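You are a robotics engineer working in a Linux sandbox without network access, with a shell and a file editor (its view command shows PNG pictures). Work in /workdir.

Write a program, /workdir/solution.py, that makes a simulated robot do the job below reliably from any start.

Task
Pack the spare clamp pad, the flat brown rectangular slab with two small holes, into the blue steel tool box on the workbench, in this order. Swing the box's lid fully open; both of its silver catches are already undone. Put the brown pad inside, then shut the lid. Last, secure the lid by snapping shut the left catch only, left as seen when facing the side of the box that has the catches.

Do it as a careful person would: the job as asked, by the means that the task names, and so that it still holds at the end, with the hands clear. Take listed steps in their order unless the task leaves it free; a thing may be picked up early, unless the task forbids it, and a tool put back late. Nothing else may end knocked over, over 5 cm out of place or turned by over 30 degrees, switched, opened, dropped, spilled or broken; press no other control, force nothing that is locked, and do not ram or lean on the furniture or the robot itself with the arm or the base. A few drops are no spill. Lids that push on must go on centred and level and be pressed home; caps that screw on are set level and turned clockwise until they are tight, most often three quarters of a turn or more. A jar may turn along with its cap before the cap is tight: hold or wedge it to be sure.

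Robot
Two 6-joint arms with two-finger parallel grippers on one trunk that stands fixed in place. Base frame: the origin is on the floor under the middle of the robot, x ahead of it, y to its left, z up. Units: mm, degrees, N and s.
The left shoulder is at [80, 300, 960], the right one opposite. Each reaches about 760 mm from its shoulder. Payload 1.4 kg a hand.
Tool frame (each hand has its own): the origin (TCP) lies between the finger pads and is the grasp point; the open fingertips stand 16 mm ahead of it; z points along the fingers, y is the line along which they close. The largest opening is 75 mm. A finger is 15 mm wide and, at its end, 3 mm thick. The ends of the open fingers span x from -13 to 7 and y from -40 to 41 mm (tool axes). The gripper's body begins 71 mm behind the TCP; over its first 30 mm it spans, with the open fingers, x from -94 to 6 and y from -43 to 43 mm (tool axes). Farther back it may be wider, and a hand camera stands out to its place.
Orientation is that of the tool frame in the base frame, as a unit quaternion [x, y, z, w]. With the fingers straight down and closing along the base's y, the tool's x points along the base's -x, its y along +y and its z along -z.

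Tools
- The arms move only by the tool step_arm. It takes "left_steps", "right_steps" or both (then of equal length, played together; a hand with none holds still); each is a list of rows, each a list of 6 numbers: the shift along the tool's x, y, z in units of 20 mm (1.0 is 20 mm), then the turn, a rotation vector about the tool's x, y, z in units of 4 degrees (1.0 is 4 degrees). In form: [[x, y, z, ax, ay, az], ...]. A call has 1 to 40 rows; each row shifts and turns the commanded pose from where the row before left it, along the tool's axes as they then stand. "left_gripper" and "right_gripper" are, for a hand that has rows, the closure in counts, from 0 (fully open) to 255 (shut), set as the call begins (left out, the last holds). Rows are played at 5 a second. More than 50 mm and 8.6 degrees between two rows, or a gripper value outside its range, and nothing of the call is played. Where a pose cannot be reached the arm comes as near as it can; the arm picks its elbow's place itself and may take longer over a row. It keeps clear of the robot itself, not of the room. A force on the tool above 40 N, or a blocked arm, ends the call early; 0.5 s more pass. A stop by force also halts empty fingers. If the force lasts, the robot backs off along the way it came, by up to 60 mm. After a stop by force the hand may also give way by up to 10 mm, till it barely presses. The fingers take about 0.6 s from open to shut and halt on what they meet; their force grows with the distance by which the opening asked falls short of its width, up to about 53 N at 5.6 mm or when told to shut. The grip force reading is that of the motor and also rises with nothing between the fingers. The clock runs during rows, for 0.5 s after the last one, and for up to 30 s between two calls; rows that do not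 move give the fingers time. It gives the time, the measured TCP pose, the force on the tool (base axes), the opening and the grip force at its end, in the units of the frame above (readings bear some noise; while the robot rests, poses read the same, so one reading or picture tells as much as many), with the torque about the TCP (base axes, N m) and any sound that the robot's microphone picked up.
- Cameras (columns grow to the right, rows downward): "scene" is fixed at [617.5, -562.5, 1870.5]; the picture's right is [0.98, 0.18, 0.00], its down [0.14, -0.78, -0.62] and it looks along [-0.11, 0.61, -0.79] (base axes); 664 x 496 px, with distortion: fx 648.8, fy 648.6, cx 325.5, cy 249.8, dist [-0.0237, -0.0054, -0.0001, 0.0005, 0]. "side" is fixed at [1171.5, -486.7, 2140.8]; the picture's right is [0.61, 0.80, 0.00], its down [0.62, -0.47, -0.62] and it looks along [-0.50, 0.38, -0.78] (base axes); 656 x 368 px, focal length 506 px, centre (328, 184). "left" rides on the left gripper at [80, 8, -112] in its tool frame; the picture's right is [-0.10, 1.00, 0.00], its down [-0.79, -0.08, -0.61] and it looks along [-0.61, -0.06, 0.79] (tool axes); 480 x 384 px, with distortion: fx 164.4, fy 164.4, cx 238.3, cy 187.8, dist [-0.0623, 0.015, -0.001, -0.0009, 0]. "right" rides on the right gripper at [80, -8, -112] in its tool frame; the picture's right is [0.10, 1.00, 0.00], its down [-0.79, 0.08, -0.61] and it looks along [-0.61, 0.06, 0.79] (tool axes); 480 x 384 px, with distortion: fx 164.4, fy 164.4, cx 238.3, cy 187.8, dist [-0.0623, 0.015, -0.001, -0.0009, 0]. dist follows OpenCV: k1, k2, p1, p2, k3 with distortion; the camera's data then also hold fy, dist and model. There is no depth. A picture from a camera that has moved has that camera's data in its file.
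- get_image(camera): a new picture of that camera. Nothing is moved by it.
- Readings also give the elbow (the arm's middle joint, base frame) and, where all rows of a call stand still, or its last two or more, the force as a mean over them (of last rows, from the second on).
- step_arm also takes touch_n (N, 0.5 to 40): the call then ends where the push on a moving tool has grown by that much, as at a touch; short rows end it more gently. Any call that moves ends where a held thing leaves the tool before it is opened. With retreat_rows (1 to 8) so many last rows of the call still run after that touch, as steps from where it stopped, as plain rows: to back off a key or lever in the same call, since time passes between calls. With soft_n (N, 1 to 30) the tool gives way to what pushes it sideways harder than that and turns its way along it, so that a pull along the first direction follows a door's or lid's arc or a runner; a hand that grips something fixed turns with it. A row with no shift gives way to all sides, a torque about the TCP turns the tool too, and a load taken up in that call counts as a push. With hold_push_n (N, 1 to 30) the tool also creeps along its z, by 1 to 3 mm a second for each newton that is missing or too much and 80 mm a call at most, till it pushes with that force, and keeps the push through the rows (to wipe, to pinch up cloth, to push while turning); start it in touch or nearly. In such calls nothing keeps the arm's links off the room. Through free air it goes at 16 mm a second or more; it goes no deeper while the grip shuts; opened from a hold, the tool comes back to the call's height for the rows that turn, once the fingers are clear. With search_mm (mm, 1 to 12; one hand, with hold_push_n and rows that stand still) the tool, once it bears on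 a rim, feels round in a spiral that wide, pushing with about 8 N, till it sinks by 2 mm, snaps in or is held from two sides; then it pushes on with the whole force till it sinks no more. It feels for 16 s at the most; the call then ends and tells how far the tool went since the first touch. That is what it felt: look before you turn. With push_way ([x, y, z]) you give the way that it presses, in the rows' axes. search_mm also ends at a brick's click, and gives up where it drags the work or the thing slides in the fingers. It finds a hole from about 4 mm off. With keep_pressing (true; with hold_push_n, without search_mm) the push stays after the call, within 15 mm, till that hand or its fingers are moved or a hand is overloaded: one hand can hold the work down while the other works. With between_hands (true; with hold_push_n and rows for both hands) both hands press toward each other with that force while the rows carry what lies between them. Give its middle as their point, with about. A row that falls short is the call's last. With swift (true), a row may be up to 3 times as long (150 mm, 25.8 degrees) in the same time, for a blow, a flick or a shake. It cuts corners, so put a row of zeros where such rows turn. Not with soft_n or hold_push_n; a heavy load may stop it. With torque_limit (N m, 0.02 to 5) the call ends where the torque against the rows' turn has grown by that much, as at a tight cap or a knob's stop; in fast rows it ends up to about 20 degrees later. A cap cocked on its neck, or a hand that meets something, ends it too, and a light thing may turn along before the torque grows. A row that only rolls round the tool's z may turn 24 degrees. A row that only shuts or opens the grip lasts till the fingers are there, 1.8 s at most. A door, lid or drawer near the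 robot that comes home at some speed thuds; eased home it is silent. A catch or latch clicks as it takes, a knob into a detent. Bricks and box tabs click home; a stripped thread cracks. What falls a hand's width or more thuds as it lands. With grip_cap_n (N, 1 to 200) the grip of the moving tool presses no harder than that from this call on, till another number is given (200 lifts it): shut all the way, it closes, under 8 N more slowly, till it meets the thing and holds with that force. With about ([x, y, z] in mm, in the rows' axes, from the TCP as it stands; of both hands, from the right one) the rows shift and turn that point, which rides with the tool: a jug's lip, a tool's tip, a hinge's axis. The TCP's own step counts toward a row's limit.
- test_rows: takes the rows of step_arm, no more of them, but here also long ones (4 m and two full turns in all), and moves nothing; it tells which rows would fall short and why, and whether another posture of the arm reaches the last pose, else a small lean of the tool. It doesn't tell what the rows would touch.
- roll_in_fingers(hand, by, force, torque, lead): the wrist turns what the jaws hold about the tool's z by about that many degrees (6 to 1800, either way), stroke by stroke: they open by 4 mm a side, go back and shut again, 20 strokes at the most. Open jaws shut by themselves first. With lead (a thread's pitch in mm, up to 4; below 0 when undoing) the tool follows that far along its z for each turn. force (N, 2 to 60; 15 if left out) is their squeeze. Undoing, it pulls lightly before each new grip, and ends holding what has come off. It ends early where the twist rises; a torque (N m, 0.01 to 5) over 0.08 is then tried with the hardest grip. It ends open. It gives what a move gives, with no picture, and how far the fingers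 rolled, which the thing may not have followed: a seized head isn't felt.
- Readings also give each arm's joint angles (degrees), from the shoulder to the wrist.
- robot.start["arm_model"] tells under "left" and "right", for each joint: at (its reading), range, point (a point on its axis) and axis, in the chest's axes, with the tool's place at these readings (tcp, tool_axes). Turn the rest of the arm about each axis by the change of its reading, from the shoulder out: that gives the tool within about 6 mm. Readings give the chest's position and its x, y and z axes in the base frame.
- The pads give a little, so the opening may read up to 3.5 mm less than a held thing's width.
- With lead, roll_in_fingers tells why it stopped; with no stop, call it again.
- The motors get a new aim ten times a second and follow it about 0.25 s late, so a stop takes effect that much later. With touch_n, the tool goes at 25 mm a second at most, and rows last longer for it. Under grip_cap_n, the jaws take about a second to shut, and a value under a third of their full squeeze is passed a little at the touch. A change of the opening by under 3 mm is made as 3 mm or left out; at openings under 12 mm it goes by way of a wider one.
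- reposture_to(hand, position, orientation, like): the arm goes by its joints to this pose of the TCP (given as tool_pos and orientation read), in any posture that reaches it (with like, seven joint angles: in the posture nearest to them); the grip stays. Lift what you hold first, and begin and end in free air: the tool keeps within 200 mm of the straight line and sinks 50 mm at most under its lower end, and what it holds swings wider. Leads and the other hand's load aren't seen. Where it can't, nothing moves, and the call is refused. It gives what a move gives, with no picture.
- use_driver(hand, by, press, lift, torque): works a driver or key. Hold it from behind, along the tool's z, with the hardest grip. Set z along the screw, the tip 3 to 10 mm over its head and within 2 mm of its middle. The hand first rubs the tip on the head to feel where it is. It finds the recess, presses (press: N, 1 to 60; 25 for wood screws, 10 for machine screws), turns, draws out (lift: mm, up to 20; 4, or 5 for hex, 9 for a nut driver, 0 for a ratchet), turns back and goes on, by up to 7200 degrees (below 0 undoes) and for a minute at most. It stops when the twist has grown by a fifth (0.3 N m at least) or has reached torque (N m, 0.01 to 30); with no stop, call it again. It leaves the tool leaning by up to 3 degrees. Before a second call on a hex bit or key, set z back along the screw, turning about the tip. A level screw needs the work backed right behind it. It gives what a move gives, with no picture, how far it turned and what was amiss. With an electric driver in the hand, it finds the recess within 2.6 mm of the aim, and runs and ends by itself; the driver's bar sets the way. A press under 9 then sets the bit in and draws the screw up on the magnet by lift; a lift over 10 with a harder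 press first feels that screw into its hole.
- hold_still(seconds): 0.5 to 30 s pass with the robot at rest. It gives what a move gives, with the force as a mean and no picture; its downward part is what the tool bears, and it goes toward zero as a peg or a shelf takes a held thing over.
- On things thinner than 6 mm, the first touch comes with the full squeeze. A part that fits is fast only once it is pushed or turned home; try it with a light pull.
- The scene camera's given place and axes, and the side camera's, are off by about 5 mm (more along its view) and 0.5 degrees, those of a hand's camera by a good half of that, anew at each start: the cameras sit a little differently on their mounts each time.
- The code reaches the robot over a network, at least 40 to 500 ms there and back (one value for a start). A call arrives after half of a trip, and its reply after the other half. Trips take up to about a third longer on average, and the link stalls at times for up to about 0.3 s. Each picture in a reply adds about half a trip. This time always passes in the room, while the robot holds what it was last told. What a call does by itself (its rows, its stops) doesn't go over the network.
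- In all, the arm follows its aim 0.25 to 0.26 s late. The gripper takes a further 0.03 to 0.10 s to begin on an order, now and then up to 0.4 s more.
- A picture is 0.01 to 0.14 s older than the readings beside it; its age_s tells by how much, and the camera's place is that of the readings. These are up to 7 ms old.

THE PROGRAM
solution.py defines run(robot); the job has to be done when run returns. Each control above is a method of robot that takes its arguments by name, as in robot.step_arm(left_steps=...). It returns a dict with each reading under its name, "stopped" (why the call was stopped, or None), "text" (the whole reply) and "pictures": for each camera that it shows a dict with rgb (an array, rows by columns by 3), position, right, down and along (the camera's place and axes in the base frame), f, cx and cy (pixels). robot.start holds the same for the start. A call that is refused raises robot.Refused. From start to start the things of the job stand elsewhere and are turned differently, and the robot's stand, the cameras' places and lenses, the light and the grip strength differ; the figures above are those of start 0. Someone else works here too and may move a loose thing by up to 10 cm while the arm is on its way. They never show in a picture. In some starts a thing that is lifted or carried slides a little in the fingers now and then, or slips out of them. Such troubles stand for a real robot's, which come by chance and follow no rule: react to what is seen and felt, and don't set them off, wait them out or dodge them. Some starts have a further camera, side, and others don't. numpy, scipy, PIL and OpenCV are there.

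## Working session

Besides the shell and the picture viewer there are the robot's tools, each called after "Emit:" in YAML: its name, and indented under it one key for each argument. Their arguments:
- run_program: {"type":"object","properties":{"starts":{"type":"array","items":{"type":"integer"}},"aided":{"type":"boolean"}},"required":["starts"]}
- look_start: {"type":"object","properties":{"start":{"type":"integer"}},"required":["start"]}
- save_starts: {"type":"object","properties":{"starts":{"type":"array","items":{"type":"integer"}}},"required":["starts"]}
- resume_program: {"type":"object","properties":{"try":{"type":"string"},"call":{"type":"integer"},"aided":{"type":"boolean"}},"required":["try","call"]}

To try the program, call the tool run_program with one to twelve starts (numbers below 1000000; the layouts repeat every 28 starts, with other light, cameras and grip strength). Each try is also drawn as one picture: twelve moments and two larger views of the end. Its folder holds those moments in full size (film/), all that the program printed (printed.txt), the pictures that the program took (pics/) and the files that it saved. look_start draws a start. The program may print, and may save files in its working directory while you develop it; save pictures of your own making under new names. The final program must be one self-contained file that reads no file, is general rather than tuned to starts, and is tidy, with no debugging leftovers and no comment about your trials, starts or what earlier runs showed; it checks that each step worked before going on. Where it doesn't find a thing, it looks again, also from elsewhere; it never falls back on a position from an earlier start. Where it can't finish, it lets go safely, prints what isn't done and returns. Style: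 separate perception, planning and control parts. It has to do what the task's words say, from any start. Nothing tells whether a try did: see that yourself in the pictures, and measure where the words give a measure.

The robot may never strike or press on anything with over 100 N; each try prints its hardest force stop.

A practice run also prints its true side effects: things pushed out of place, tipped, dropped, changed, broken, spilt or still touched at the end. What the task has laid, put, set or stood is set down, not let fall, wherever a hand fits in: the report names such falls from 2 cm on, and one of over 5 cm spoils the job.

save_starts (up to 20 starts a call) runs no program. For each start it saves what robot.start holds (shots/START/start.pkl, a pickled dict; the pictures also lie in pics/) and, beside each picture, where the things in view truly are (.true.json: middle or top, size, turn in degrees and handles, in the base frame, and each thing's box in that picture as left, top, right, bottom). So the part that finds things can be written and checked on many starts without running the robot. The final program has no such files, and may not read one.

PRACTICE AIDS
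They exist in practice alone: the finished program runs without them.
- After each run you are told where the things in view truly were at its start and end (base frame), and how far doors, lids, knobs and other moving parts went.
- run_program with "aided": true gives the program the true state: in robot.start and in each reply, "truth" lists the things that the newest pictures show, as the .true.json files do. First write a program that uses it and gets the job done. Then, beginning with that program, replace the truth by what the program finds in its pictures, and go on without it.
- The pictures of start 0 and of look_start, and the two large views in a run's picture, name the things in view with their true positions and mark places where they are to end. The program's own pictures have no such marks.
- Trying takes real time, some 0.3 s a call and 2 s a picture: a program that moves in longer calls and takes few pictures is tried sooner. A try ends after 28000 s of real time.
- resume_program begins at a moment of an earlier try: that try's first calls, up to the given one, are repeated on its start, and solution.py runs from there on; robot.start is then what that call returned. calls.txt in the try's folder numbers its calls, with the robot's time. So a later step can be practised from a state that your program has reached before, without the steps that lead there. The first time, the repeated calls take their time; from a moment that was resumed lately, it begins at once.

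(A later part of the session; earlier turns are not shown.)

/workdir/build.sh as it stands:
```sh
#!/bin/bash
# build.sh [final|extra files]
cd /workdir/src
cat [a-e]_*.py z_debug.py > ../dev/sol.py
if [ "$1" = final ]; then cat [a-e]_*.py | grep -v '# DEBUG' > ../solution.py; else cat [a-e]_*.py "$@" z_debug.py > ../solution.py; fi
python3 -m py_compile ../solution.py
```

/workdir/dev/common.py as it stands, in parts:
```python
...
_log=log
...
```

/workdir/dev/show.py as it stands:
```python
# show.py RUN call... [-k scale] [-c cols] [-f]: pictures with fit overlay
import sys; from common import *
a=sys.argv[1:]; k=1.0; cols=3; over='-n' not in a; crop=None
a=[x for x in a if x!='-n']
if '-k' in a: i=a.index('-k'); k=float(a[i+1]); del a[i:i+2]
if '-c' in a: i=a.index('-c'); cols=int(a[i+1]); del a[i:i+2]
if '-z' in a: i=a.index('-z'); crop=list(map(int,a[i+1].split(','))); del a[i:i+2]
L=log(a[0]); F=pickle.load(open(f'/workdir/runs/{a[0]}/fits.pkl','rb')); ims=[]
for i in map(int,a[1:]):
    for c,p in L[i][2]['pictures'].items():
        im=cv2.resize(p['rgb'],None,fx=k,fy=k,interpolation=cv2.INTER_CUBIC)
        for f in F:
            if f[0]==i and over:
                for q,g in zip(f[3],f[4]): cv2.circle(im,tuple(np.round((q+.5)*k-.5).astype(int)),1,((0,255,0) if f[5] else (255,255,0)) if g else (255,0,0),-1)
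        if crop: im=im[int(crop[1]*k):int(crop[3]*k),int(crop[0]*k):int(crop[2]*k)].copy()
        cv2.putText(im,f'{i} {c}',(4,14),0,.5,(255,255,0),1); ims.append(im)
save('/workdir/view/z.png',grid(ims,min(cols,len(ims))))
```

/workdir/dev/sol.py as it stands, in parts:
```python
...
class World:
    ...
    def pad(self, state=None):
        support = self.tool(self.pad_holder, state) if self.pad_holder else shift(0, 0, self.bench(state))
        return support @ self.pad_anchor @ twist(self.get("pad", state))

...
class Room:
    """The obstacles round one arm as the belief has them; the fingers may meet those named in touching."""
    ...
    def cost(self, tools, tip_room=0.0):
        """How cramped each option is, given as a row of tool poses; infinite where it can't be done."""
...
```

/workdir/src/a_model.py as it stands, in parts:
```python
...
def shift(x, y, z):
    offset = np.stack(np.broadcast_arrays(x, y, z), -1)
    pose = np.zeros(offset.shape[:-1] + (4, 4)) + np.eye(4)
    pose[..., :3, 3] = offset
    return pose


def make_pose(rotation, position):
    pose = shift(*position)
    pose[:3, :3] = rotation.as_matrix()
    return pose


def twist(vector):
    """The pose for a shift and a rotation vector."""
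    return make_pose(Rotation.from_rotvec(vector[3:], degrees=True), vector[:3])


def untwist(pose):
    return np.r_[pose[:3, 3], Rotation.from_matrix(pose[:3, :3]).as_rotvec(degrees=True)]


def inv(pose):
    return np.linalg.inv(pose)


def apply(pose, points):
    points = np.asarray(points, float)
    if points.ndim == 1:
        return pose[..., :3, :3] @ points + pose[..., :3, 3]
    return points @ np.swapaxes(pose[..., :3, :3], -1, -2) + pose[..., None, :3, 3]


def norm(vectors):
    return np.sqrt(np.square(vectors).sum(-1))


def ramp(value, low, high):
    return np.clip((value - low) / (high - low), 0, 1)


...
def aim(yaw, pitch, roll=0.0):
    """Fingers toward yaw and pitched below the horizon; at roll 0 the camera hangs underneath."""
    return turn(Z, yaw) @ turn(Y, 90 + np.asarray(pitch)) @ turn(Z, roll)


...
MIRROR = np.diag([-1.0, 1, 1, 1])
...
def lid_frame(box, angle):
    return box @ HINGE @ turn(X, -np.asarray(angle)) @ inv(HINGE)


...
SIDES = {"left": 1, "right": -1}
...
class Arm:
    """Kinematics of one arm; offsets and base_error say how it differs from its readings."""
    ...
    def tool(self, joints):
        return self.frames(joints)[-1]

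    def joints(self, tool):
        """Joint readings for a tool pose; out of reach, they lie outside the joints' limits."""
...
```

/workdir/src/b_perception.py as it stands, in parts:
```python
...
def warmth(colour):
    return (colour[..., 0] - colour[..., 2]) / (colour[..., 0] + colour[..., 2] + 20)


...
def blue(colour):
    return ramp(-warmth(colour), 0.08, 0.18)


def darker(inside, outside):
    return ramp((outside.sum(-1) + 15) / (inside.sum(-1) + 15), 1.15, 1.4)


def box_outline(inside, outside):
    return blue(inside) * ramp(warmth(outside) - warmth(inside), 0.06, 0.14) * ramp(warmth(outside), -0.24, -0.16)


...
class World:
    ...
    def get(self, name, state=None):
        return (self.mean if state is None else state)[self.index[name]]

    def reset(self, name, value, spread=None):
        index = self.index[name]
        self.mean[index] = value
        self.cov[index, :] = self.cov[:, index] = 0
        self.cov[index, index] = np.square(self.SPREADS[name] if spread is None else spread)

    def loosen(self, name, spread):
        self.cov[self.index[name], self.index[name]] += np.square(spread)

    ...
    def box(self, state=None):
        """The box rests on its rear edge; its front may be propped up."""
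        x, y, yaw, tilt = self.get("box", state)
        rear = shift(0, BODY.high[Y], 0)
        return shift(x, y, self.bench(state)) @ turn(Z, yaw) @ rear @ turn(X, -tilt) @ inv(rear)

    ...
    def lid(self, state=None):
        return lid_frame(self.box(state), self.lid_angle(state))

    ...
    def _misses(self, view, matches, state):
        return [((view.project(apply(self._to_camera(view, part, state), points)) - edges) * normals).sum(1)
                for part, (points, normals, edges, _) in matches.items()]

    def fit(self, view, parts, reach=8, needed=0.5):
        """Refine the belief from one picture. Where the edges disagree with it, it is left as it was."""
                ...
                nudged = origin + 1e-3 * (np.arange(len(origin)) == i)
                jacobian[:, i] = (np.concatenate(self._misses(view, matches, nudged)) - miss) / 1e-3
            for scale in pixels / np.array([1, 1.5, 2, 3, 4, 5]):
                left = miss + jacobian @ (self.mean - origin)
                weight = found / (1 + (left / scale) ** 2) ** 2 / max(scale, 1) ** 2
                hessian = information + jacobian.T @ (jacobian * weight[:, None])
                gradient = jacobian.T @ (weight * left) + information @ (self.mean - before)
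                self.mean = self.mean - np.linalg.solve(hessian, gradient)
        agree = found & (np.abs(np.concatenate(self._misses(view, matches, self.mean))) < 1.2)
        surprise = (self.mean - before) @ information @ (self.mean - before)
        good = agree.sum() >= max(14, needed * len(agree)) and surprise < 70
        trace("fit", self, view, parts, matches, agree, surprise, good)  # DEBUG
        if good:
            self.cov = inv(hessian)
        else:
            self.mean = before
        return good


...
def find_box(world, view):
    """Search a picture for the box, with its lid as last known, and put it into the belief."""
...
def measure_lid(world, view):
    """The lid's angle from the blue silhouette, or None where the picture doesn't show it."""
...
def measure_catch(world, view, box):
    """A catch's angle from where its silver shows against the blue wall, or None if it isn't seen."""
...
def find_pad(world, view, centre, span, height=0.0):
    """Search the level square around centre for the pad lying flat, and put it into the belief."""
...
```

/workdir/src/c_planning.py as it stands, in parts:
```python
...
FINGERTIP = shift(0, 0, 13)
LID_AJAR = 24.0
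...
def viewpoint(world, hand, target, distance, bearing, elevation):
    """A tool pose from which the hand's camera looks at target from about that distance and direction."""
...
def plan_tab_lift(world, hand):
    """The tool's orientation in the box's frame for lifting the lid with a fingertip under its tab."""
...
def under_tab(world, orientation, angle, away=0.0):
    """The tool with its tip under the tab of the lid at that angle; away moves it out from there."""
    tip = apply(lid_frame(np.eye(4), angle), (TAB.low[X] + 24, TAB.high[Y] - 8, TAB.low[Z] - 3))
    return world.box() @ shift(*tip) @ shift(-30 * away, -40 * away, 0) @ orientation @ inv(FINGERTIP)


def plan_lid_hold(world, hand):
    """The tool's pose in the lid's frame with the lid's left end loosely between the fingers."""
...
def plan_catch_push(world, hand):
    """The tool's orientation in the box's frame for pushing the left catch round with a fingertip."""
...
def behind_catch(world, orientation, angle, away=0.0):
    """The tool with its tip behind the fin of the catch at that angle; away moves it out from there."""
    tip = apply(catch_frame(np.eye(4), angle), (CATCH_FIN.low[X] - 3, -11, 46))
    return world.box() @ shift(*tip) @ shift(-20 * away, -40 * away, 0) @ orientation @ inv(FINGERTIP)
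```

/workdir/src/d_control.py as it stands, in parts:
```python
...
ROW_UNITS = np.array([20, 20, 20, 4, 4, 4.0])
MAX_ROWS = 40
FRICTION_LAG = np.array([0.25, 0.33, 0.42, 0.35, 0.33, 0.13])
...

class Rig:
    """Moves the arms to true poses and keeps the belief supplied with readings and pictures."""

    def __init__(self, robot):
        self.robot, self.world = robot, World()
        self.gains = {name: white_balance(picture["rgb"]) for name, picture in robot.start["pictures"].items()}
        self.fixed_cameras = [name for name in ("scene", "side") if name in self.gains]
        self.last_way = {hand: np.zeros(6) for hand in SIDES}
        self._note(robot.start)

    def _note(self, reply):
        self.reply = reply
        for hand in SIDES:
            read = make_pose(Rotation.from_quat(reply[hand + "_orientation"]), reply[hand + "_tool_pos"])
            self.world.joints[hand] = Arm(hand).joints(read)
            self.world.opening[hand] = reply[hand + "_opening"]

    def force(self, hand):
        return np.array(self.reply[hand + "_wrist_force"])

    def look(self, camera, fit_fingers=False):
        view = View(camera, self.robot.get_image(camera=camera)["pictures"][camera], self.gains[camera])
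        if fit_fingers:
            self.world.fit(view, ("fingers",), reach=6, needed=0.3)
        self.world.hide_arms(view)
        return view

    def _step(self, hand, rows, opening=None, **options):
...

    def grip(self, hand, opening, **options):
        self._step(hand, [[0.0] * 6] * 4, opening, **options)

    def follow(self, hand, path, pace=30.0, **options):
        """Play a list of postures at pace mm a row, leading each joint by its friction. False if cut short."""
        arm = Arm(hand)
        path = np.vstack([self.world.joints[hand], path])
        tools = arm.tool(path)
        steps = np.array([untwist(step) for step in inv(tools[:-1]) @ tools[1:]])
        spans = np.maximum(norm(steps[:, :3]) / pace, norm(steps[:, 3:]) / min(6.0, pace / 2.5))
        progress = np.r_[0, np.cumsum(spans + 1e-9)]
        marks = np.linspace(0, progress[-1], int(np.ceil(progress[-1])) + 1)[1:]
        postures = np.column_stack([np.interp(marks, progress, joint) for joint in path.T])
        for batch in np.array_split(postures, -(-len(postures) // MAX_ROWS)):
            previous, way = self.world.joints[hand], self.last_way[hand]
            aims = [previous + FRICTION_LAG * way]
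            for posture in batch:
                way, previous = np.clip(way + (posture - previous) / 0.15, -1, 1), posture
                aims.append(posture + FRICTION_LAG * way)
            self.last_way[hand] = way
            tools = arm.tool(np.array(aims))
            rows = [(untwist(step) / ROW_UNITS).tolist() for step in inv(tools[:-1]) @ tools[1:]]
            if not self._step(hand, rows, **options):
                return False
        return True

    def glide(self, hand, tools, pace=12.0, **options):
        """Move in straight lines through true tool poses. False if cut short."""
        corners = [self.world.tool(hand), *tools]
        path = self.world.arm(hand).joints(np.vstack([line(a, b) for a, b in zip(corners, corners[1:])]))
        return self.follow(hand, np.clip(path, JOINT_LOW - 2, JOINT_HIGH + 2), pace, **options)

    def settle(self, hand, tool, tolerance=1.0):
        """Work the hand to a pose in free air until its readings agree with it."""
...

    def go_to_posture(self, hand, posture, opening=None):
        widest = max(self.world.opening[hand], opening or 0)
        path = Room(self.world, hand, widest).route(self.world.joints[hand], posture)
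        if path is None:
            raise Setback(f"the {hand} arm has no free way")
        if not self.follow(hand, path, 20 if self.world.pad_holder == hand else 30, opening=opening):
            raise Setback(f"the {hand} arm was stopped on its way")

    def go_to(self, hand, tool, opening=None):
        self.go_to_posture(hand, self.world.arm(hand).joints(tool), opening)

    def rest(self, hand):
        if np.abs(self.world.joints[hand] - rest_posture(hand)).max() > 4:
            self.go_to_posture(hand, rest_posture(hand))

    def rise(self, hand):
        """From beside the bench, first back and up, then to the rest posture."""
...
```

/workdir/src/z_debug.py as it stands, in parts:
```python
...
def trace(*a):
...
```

View /workdir/runs/005_start0/film.png

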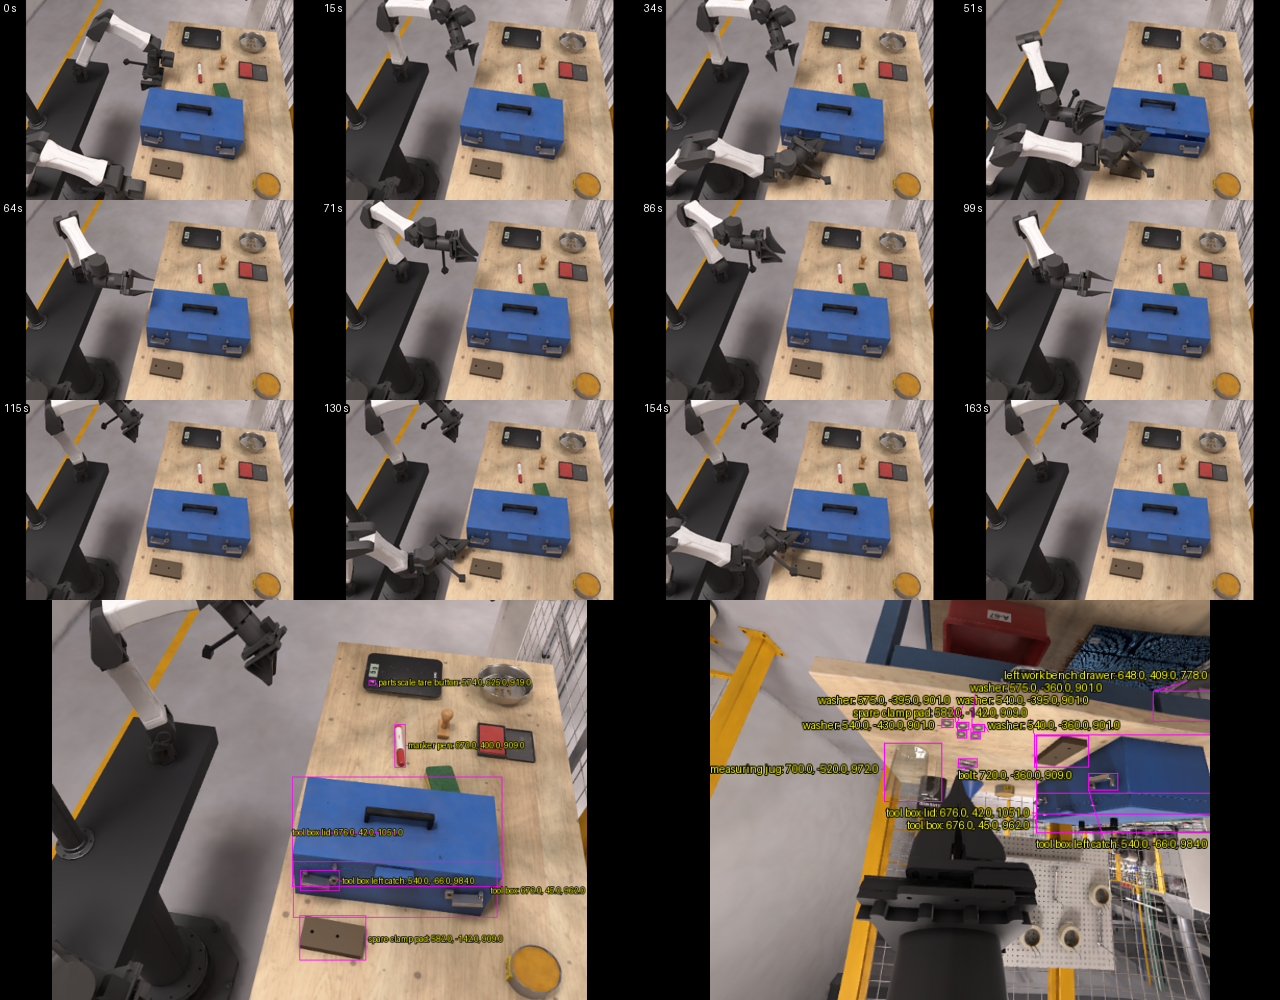

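```bash
cd /workdir/dev; cat > t11.py <<'EOF'
from common import *; from sol import *
import common,sys
def meas(o,h): return make_pose(Rotation.from_quat(o[h+'_orientation']),o[h+'_tool_pos'])
def jac(A,q):
    T=A.tool(q); J=[]
    for j in range(6):
        U=A.tool(q+1e-3*np.eye(6)[j]); J.append(np.r_[(U[:3,3]-T[:3,3])/1000,Rotation.from_matrix(U[:3,:3]@T[:3,:3].T).as_rotvec()]/np.radians(1e-3))
    return np.array(J).T
if __name__=='__main__':
  np.set_printoptions(precision=2)
  L=common._log(sys.argv[1])
  for h in SIDES:
    A=Arm(h); cmd=meas(L[0][2],h); E=[];Tq=[]
    for i,(n,k,o) in enumerate(L):
        if n!='step_arm' or h+'_steps' not in k: continue
        for r in k[h+'_steps']: cmd=cmd@twist(np.array(r)*[20,20,20,4,4,4])
        q=A.joints(meas(o,h)); e=A.joints(cmd)-q; t=-jac(A,q).T@np.r_[o[h+'_wrist_force'],o[h+'_moment']]; E.append(e);Tq.append(t)
        if i in (18,19,20,22,26,27,28,30): print(i,h,e,t)
    E=np.diff(E,axis=0);Tq=np.diff(Tq,axis=0)
    print('K Nm/rad',(Tq*Tq).sum(0)/np.radians((E*Tq).sum(0)),(E*Tq).sum(0)/np.radians((E*E).sum(0)))
EOF
python3 t11.py 005_start0; python3 show.py 005_start0 6 15 21 23 25 29 -k 1.3 -z 0,0,520,400
```

```text
26 left [ 0.36  0.63  0.19 -0.63  0.62 -0.4 ] [ 0.1   0.42  0.23  0.08 -0.04  0.06]
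27 left [-1.83  1.27 -1.04 -1.04 -2.39 -0.17] [-0.85  1.34 -1.24 -0.17 -1.55  0.09]
28 left [-1.82  0.64 -1.13 -0.64 -1.9   0.13] [-1.49  1.21 -0.66 -0.1  -0.93  0.11]
K Nm/rad [189.32 112.16 168.09 218.89  67.48  62.98] [26.45 55.86 85.04 11.69 28.22  8.19]
18 right [-0.04 -0.01  0.19  0.1  -0.   -0.26] [ 0.08 -0.36  0.31 -0.06 -0.29  0.  ]
19 right [ 0.18  1.06 -1.03  0.46 -0.11 -0.28] [-0.09  1.29 -0.04  0.32  0.51  0.06]
20 right [ 0.2   0.9  -0.8  -0.17 -0.25  0.  ] [-0.13  0.82 -0.32  0.14  0.47  0.01]
22 right [ 1.55 -1.99 -2.63 -3.4   0.28 -0.67] [ 1.97 -2.86 -3.1  -1.23 -0.04 -0.15]
30 right [-0.12 -0.46  0.08 -0.62 -0.27 -0.09] [ 0.78 -1.35  0.33 -0.27 -0.86 -0.1 ]
K Nm/rad [  181.15   111.67   110.14   194.79 -3180.5     29.46] [62.81 64.33 75.47  6.42 -1.42  6.19]
```

View /workdir/view/z.png

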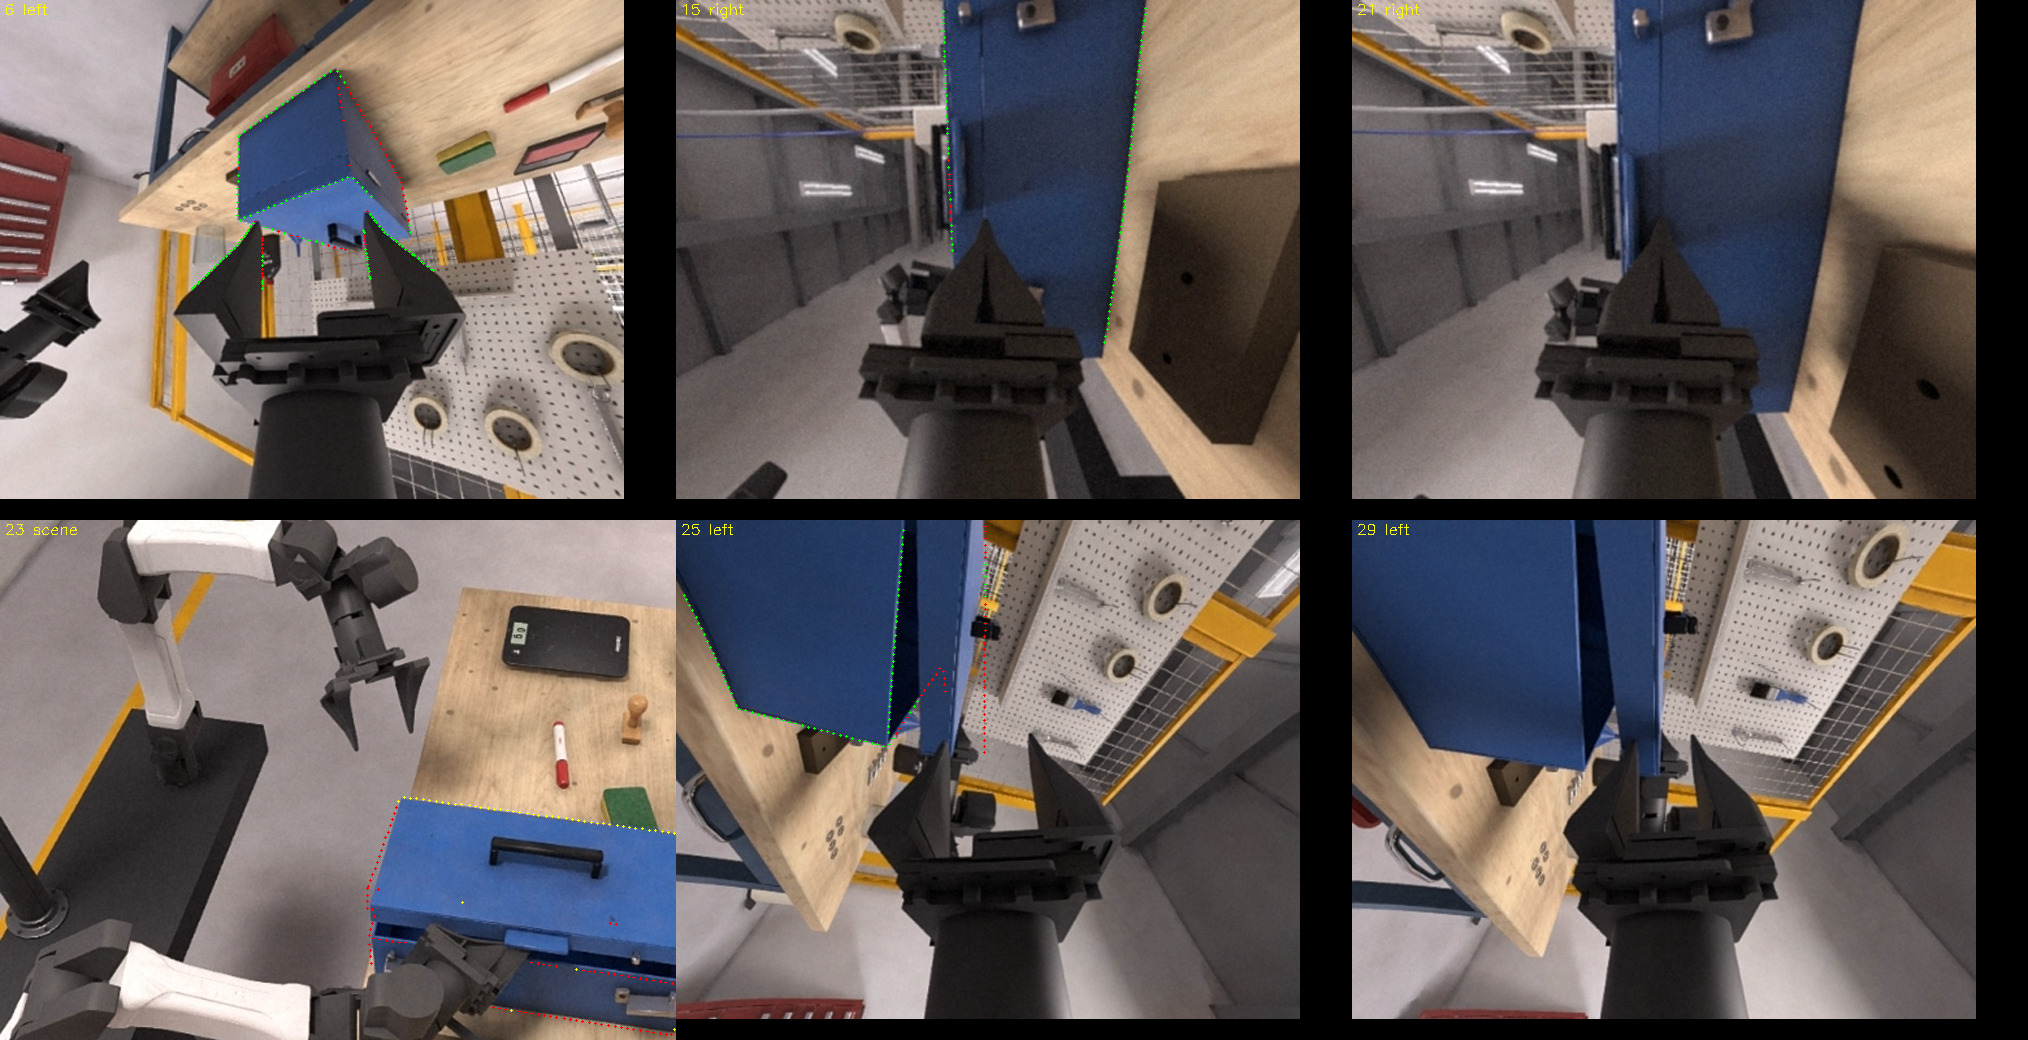

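```bash
cd /workdir && python3 - <<'EOF'
p='src/d_control.py'; s=open(p).read()
a=s.index('    def follow('); b=s.index('    def glide(')
s=s[:a]+'''    def follow(self, hand, path, pace=30.0, bearing=False, **options):
        """Play a list of postures at pace mm a row, leading each joint by its friction. False if cut short.

        The joints are springs, so a hand that bears on something lags its command by a strain.
        A bearing move keeps that strain and adds to it; any other move lets it fade.
        """
        arm = Arm(hand)
        path = np.vstack([self.world.joints[hand], path])
        fading = np.linspace(1, bearing, len(path))[:, None] * self.strain[hand]
        steps = rows_through(arm.tool(path + fading)) * ROW_UNITS
        spans = np.maximum(norm(steps[:, :3]) / pace, norm(steps[:, 3:]) / min(6.0, pace / 2.5))
        progress = np.r_[0, np.cumsum(spans + 1e-9)]
        marks = np.linspace(0, progress[-1], int(np.ceil(progress[-1])) + 1)[1:]
        stations = np.column_stack([np.interp(marks, progress, column) for column in np.c_[path, fading].T])
        for batch in np.array_split(stations, -(-len(stations) // MAX_ROWS)):
            previous, way = self.world.joints[hand], self.last_way[hand]
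            aims = [previous + FRICTION_LAG * way + self.strain[hand]]
            for posture, strain in batch.reshape(-1, 2, 6):
                way, previous = np.clip(way + (posture - previous) / 0.25, -1, 1), posture
                aims.append(posture + FRICTION_LAG * way + strain)
            played = self._step(hand, rows_through(arm.tool(np.array(aims))).tolist(), **options)
            self.last_way[hand] = way
            self.strain[hand] = (aims[-1] - FRICTION_LAG * way - self.world.joints[hand]) * (bearing and played)
            if not played:
                return False
        return True

'''+s[b:]
s=s.replace('''    def grip(self, hand, opening, **options):
        self._step(hand, [[0.0] * 6] * 4, opening, **options)
''','''    def grip(self, hand, opening, **options):
        self._step(hand, [[0.0] * 6] * 4, opening, **options)
''')
s=s.replace('''        self._note(robot.start)
''','''        self.strain = {hand: np.zeros(6) for hand in SIDES}
        self._note(robot.start)
''')
s=s.replace('''            self.world.joints[hand] = Arm(hand).joints(read)
''','''            joints = Arm(hand).joints(read)
            self.strain[hand] += self.world.joints.get(hand, joints) - joints
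            self.world.joints[hand] = joints
''')
s=s.replace('''class Rig:''','''def rows_through(tools):
    return np.array([untwist(step) for step in inv(tools[:-1]) @ tools[1:]]) / ROW_UNITS


class Rig:''')
s=s.replace('''    def go_to_posture(''','''    def angle_reached(self, hand, tool_at):
        """The angle for which tool_at gives the pose nearest to the hand's."""
        angles = np.arange(-40, 130, 0.25)
        return angles[norm((tool_at(angles) @ FINGERTIP - self.world.tool(hand) @ FINGERTIP)[:, :3, 3]).argmin()]

    def swing(self, hand, tool_at, goal, stride, most_force=14.0):
        """Move a hinged part stride by stride until it is at goal or won't give way. Returns its angle."""
        angle = self.angle_reached(hand, tool_at)
        way = np.sign(goal - angle)
        for _ in range(40):
            if way * (goal - angle) < 1 or norm(self.force(hand)) > most_force:
                break
            ahead = angle + way * min(stride, way * (goal - angle) + 0.5)
            played = self.glide(hand, tool_at(np.linspace(angle, ahead, 3)[1:]), 8, bearing=True)
            angle = self.angle_reached(hand, tool_at)
            trace("swing", angle, "strain", self.strain[hand])  # DEBUG
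            if not played:
                break
        self.world.loosen("box", [3, 3, 1, 0.3])
        return angle

    def go_to_posture(''')
open(p,'w').write(s)
p='src/c_planning.py'; s=open(p).read()
s=s.replace("shift(*tip)","shift(*tip.T)")
open(p,'w').write(s)
p='src/b_perception.py'; s=open(p).read()
s=s.replace('''    return blue(inside) * ramp(warmth(outside) - warmth(inside), 0.06, 0.14) * ramp(warmth(outside), -0.24, -0.16)
''','''    """Seen at a glancing angle, the paint mirrors the bench and looks dark grey rather than blue."""
    paint = np.maximum(blue(inside), ramp(warmth(inside), 0.04, 0) * darker(inside, outside))
    return paint * ramp(warmth(outside) - warmth(inside), 0.06, 0.14) * ramp(warmth(outside), -0.24, -0.16)
''')
s=s.replace('''        agree = found & (np.abs(np.concatenate(self._misses(view, matches, self.mean))) < 1.2)
''','''        by_part = [match[3] & (np.abs(miss) < 1.2)
                   for match, miss in zip(matches.values(), self._misses(view, matches, self.mean))]
        agree = np.concatenate(by_part)
''')
s=s.replace('''        good = agree.sum() >= max(14, needed * len(agree)) and surprise < 70
''','''        good = (agree.sum() >= max(14, needed * len(agree)) and surprise < 70
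                and all(part.sum() >= 0.6 * needed * len(part) - 4 for part in by_part))
''')
open(p,'w').write(s)
EOF
cat > src/p3.py <<'EOF'

def run(robot):
    rig=Rig(robot); w=rig.world
    for h in SIDES: rig.rise(h)
    v=rig.look('scene'); find_box(w,v); find_pad(w,v,w.box()[:3,3],520)
    for h in SIDES:
        w.fit(rig.look(h,True),('box','lid'),reach=26)
        tgt=apply(w.box(),(-100,0,80))
        for b,e in ((-SIDES[h]*55,20),):
            rig.go_to(h,viewpoint(w,h,tgt,380,b,e)); w.fit(rig.look(h,True),('box','lid'),reach=16)
    o=plan_tab_lift(w,'right'); hold=plan_lid_hold(w,'left'); trace('tab',o,'hold',hold)
    tab=lambda a,away=0: under_tab(w,o,a,away); cage=lambda a: lid_frame(w.box(),a)@hold
    rig.go_to('right',tab(-3,1),0); w.fit(rig.look('right'),('box','lid'))
    rig.settle('right',tab(-3,1),2); rig.settle('right',tab(-3),1.5)
    a=rig.swing('right',tab,LID_AJAR,7)
    w.reset('lid',a,[2])
    back=shift(0,0,-55)
    rig.go_to('left',w.lid()@hold@back,58); w.fit(rig.look('left'),('box','lid'),reach=16)
    rig.settle('left',w.lid()@hold@back,2); rig.glide('left',[w.lid()@hold]); rig.grip('left',39)
    rig.glide('right',[tab(10),tab(-2),tab(-2,1)]); rig.look('left')
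    rig.swing('left',cage,50,14); rig.look('left'); rig.swing('left',cage,92,12); rig.swing('left',cage,102,4); rig.look('left')
    w.reset('lid',100,[2]); rig.glide('left',[w.tool('left')]); rig.grip('left',58); rig.glide('left',[w.lid()@hold@back]); w.fit(rig.look('left'),('box','lid'),reach=16)
    rig.rest('right'); rig.go_to('left',viewpoint(w,'left',apply(w.box(),(0,0,0)),330,-25,55)); w.fit(rig.look('left'),('box','lid'))
    rig.rest('left'); v=rig.look('scene'); trace('lid',measure_lid(w,v)); w.fit(v,('box','lid'))
    rig.go_to('left',w.lid()@hold@back,58); w.fit(rig.look('left'),('box','lid'))
    rig.settle('left',w.lid()@hold@back,2); rig.glide('left',[w.lid()@hold]); rig.grip('left',39)
    rig.swing('left',cage,14,12); rig.swing('left',cage,4.5,4); rig.look('left')
    rig.glide('left',[w.tool('left')@shift(0,0,-18)],6,bearing=True); rig.look('left'); rig.glide('left',[w.tool('left')]); rig.glide('left',[cage(3)@back],6);  w.reset('lid',0); w.fit(rig.look('left'),('box','lid'),reach=26)
    rig.rest('left'); v=rig.look('scene'); trace('lid',measure_lid(w,v)); w.fit(v,('box','lid')) or find_box(w,v); measure_catch(w,v,w.box())
    o=plan_catch_push(w,'right'); trace('catch',o); fin=lambda a,away=0: behind_catch(w,o,a,away)
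    rig.go_to('right',fin(92,1),0); v=rig.look('right'); w.fit(v,('box','lid')); measure_catch(w,v,w.box())
    rig.settle('right',fin(92,1),2); rig.settle('right',fin(92)); rig.look('right')
    for a in (60,40,20,10,0,-10):
        rig.swing('right',fin,a,10,11); rig.look('right')
    rig.glide('right',[fin(15)]); rig.glide('right',[fin(15,1)]); w.catch=0; v=rig.look('right'); w.fit(v,('box','lid')); measure_catch(w,v,w.box())
    rig.rest('right'); v=rig.look('scene'); w.fit(v,('box','lid')); measure_catch(w,v,w.box()); measure_catch(w,v,w.box()@MIRROR)
EOF
./build.sh p3.py
```

```text
(no output)
```

Emit:
run_program:
  starts: [0]
  aided: true

```text
start 0: the program ran to its end; ended at 181 s after 111 calls; force stops 0; side effects: none; picture: runs/006_start0/film.png
truly, at the start (base frame, mm): tool box lid middle [655.0, 38.0, 1051.0], turned to -0.0 degrees (shut 0.0, open 100.0); spare clamp pad middle [582.0, -142.0, 909.0], turned -1.0 degrees; tool box middle [655.0, 41.0, 962.0], turned 0.0 degrees; tool box left catch middle [514.0, -65.0, 984.0], turned to 80.0 degrees (shut 0.0, open 80.0); washer middle [540.0, -360.0, 901.0], turned -90.0 degrees; washer middle [540.0, -395.0, 901.0], turned -90.0 degrees; washer middle [575.0, -360.0, 901.0], turned -90.0 degrees; washer middle [540.0, -430.0, 901.0], turned -90.0 degrees; washer middle [575.0, -395.0, 901.0], turned -90.0 degrees; right workbench drawer middle [648.0, -249.0, 778.0], slid to 0.0 (shut 0.0, open 415.0); marker pen middle [670.0, 400.0, 909.0], turned -82.0 degrees; left workbench drawer middle [648.0, 409.0, 778.0], slid to 0.0 (shut 0.0, open 415.0); bolt middle [720.0, -360.0, 909.0], turned -98.0 degrees; parts scale tare button middle [574.0, 625.0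, 919.0], slid to -0.0 (shut 0.0, open 2.0); sponge middle [780.0, 280.0, 916.0]; measuring jug middle [700.0, -520.0, 972.0], turned 110.0 degrees
truly, at the end (base frame, mm): tool box lid middle [653.0, 38.0, 1051.0], turned to -0.0 degrees (shut 0.0, open 100.0); spare clamp pad middle [582.0, -142.0, 909.0], turned -1.0 degrees; tool box middle [653.0, 41.0, 962.0], turned 0.0 degrees; tool box left catch middle [532.0, -65.0, 1019.0], turned to 0.0 degrees (shut 0.0, open 80.0); washer middle [540.0, -395.0, 901.0], turned -90.0 degrees; washer middle [540.0, -430.0, 901.0], turned -90.0 degrees; washer middle [540.0, -360.0, 901.0], turned -90.0 degrees; washer middle [575.0, -395.0, 901.0], turned -90.0 degrees; washer middle [575.0, -360.0, 901.0], turned -90.0 degrees; parts scale tare button middle [574.0, 625.0, 919.0], slid to -0.0 (shut 0.0, open 2.0); marker pen middle [670.0, 400.0, 909.0], turned -82.0 degrees; measuring jug middle [700.0, -520.0, 972.0], turned 110.0 degrees; bolt middle [720.0, -360.0, 909.0], turned -98.0 degrees; left workbench drawer middle [648.0, 409.0, 778.0], slid to 0.0 (shut 0.0, open 415.0)
truly, parts that move: tool box lid turns from 0 (shut) to 100 (open) degrees: -0 at the start, -0 to 100 on the way, -0 at the end; tool box left catch turns from 0 (shut) to 80 (open) degrees: 80 at the start, -0 to 80 on the way, 0 at the end; right workbench drawer slides from 0 (shut) to 415 (open) mm: 0 at the start, 0 to 0 on the way, 0 at the end; left workbench drawer slides from 0 (shut) to 415 (open) mm: 0 at the start, 0 to 0 on the way, 0 at the end; parts scale tare button slides from 0 (shut) to 2 (open) mm: -0 at the start, -0 to -0 on the way, -0 at the end; tool box right catch turns from 0 (shut) to 80 (open) degrees: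 80 at the start, 80 to 80 on the way, 80 at the end
```

```bash
cd /workdir; cat > dev/tr.sh <<'EOF'
#!/bin/bash
# tr.sh RUN FROM TO [grep -v pattern]
awk -v a=$2 -v b=$3 '{n=substr($1,2)+0; if(n>=a&&n<=b)print}' /workdir/runs/$1/trace.txt | grep -Ev "${4:-zzzz}" | sed -E 's/ +/ /g; s/\[ /\[/g; s/\.0([],\ ])/\1/g; s/^\[([0-9]+) [0-9]+s\]/\1/; s/\. / /g; s/ catch//g' | cut -c1-150
EOF
chmod +x dev/tr.sh; dev/tr.sh 006_start0 11 200 'step|strain' | sed 's/pad \[582, -142, 909\] -1 0//' ; grep -B1 swing runs/006_start0/trace.txt | grep -v '^--' | paste - - | sed -E 's/^\[([0-9]+) .*F (\[[^]]*\]).*swing ([-0-9.]+).*/\1 \3 \2/; s/ +/ /g' | paste - - - -; cd dev; python3 show.py 006_start0 48 50 72 -k 1.3 -z 0,0,520,400
```

```text
11 TRUE box [655, 41, 962] 0 0  lid -0 left 80 right 80.0
11 fit right box+lid 85/92 chi 3.20 ok box [649.8 37.3 -0 -0.1] lid -0.00 bench 901.45
25 TRUE box [655, 41, 962] 0 0  lid 23.4 left 80 right 80.0
25 fit left box+lid 126/142 chi 4.28 ok box [649.7 36.3 -0.1 -0.1] lid 22.97 bench 902.07
30 TRUE box [655, 41, 962] 0 0  lid 21 left 80 right 80.0
34 TRUE box [655, 41, 962] 0 0  lid 49.5 left 80 right 80.0
41 TRUE box [655, 41, 962] 0 0  lid 100 left 80 right 80.0
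45 TRUE box [655, 41, 962] 0 0  lid 100 left 80 right 80.0
45 fit left box+lid 87/93 chi 0.67 ok box [653 35.9 -0.3 -0.2] lid 100.01 bench 902.24
48 TRUE box [655, 41, 962] 0 0  lid 100 left 80 right 80.0
48 fit left box+lid 168/221 chi 11.35 ok box [651.8 37.6 -0.3 -0.4] lid 100.37 bench 901.46
50 TRUE box [655, 41, 962] 0 0  lid 100 left 80.0
50 lid 100.00
50 fit scene box+lid 268/289 chi 6.93 ok box [650.4 38.1 -0.1 -0.2] lid 100.19 bench 901.47
52 TRUE box [655, 41, 962] 0 0  lid 100 left 80.0
52 fit left box+lid 91/96 chi 6.89 ok box [650.6 38.1 -0.1 -0.2] lid 100.19 bench 901.21
71 TRUE box [655, 41, 962] 0 0  lid 3.3 left 80 right 80.0
73 TRUE box [655, 41, 962] 0 0  lid 2.8 left 80 right 80.0
75 NOTE None ['heard: thud']
76 TRUE box [652, 41, 962] 0 0  lid -0 left 80 right 80.0
76 fit left box+lid 98/100 chi 2.31 ok box [644.8 39.2 -0.1 -0.1] lid 0.00 bench 901.51
78 TRUE box [652, 41, 962] 0 0  lid -0 left 80.0
78 lid 0.00
78 fit scene box+lid 205/205 chi 3.62 ok box [647 37.5 -0.3 -0.1] lid 0.00 bench 902.18
78 scene 82.00 0.65 2699
78 [0 0 0 -30.4 5 -95 ]
80 TRUE box [652, 41, 962] 0 0  lid -0 left 80 right 80.0
80 fit right box+lid 84/91 chi 1.99 ok box [647.4 37.5 -0.3 -0.1] lid 0.00 bench 901.42
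80 right 80.00 0.64 7479
87 TRUE box [652, 41, 962] 0 0  lid -0 left 80 right 80.0
93 TRUE box [653, 41, 962] 0 0  lid -0 left 58.2 right 80.0
96 TRUE box [653, 41, 962] 0 0  lid -0 left 37.4 right 80.0
99 TRUE box [653, 41, 962] 0 0  lid -0 left 15.1 right 80.0
101 TRUE box [653, 41, 962] 0 0  lid -0 left 4.1 right 80.0
105 TRUE box [653, 41, 962] 0 0  lid -0 left -0 right 80.0
106 TRUE box [653, 41, 962] 0 0  lid -0 left -0 right 80.0
109 TRUE box [653, 41, 962] 0 0  lid -0 left 0 right 80.0
109 fit right box+lid 83/90 chi 0.15 ok box [648.4 35.7 -0.3 -0.2] lid 0.00 bench 901.40
109 right 0.00 0.75 6687
111 TRUE box [653, 41, 962] 0 0  lid -0 left 0.0
111 fit scene box+lid 203/203 chi 2.31 ok box [647.7 37.1 -0.3 -0 ] lid 0.00 bench 901.32
111 scene 2.00 0.72 2703
111 scene 80.00 0.73 2927
111 cpu 7.76
17 -0.50 [ 0.3 -0.1 -3.6]	18 -0.25 [ 0.6 0.4 -5.9]	19 1.00 [-2.1 -2.5 -8.1]	20 8.00 [ 3.2 -0.3 -7.8]
21 14.75 [-1.4 -0.8 -8.1]	22 21.25 [ 0.5 -0.9 -8. ]	23 24.50 [-2.3 -1.3 -7.8]	31 25.75 [ 3.3 -8.5 -2.3]
32 40.00 [ 0.2 -4.7 -4. ]	33 52.75 [ 3.8 -8.7 0. ]	35 65.75 [ 4.6 -5.7 1.2]	36 79.25 [ 4.1 -4.6 2.4]
37 91.50 [ 1. -2.5 1.3]	38 96.25 [ 3.3 -3.3 3.7]	39 100.75 [ 3.5 -3.7 3.8]	40 102.00 [1.1 0.6 0.1]
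57 93.00 [-1.9 5.7 -4.8]	58 80.25 [-3. 3.4 -3. ]	59 67.00 [-1.9 4.2 -0.3]	60 54.00 [-2.8 4.6 -2.6]
61 39.75 [-1. 2.9 -1. ]	62 27.75 [ 2.2 -4. -0.7]	63 13.75 [ 1.2 -1.2 0.2]	64 9.50 [ 0.2 -0.2 1.8]
65 6.00 [ 1.8 -0.3 1.4]	66 5.75 [-0.6 0.7 0.8]	67 5.75 [-1.3 1.3 1.5]	68 5.50 [-0.7 0.3 3.7]
69 5.50 [0.1 0.9 3.1]	70 5.25 [-2.7 1.7 2.9]	88 80.75 [ 2.4 0.5 -3.2]	89 76.50 [-1.2 -0.3 0.6]
90 75.00 [-0.7 -0.5 -5.9]	91 62.50 [-0.4 -1.1 -4.4]	92 59.00 [-1. 0.1 -7. ]	94 44.50 [-0.9 1.2 -5.8]
95 39.25 [-0.6 0.4 -4.6]	97 29.75 [-0.4 0.5 -3.9]	98 18.00 [-0.2 1.1 -3.6]	100 5.00 [-5.6 -1. 0.5]
102 3.50 [-7.3 -1.6 -0.1]	103 3.00 [-7. -2.1 0.2]	104 3.25 [-11.2 -2.5 0. ]	
```

```bash
cd /workdir/dev; python3 show.py 006_start0 48 50 71 105 -c 4 -z 0,0,560,400
```

```text
(no output)
```

View /workdir/view/z.png

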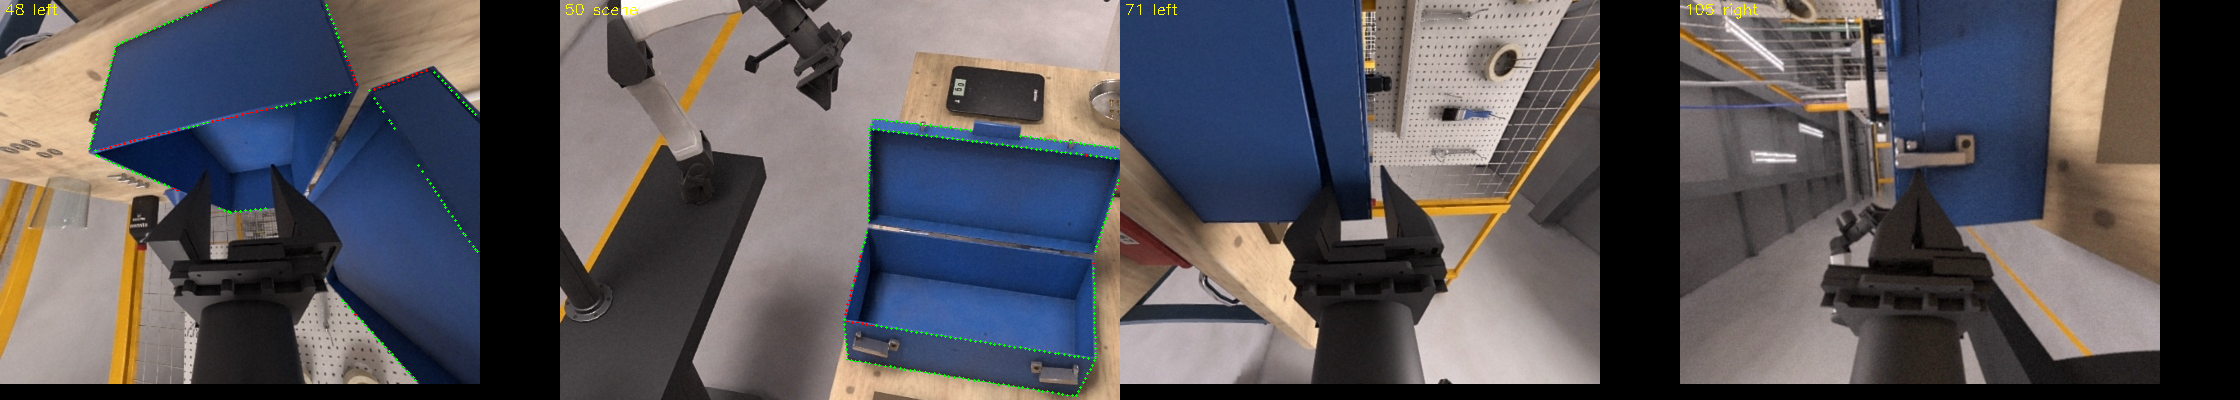

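```bash
cd /workdir; cat > src/p4.py <<'EOF'

def run(robot):
    rig=Rig(robot); w=rig.world; h='right'
    for s in SIDES: rig.rise(s)
    v=rig.look('scene'); find_box(w,v); find_pad(w,v,w.box()[:3,3],520)
    w.fit(rig.look(h,True),('box','lid'),reach=26)
    rig.go_to(h,viewpoint(w,h,apply(w.box(),(-100,-100,0)),300,45,40)); v=rig.look(h,True); w.fit(v,('box','lid'),reach=16); find_pad(w,v,w.box()[:3,3],400)
    p=w.pad()[:3,3]+[0,0,9]
    if w.get('box')[3]>2: p=p+[-10,-20,0]
    at=lambda dx,dy,dz,yaw=0: shift(*(p+[dx,dy,dz]))@aim(55+yaw,50)@shift(-6,0,-14)
    trace('cost',Room(w,h,36,touching=['pad']).cost(np.array([[at(0,0,0),at(0,-70,0,-20)]])))
    rig.go_to(h,at(0,0,30),36); w.fit(rig.look(h),('box','lid','pad')); rig.settle(h,at(0,0,6),2)
    for k in range(3): rig.glide(h,[at(0,0,-12)],bearing=True)
    rig.look(h)
    for k in range(1,8):
        rig.glide(h,[at(0,-10*k,-5*(w.get('box')[3]>2),-3*k)],bearing=True)
        if k%2: rig.look(h)
    rig.glide(h,[w.tool(h)]); rig.glide(h,[shift(0,0,40)@w.tool(h)]); rig.look(h)
EOF
./build.sh p4.py
```

```text
(no output)
```

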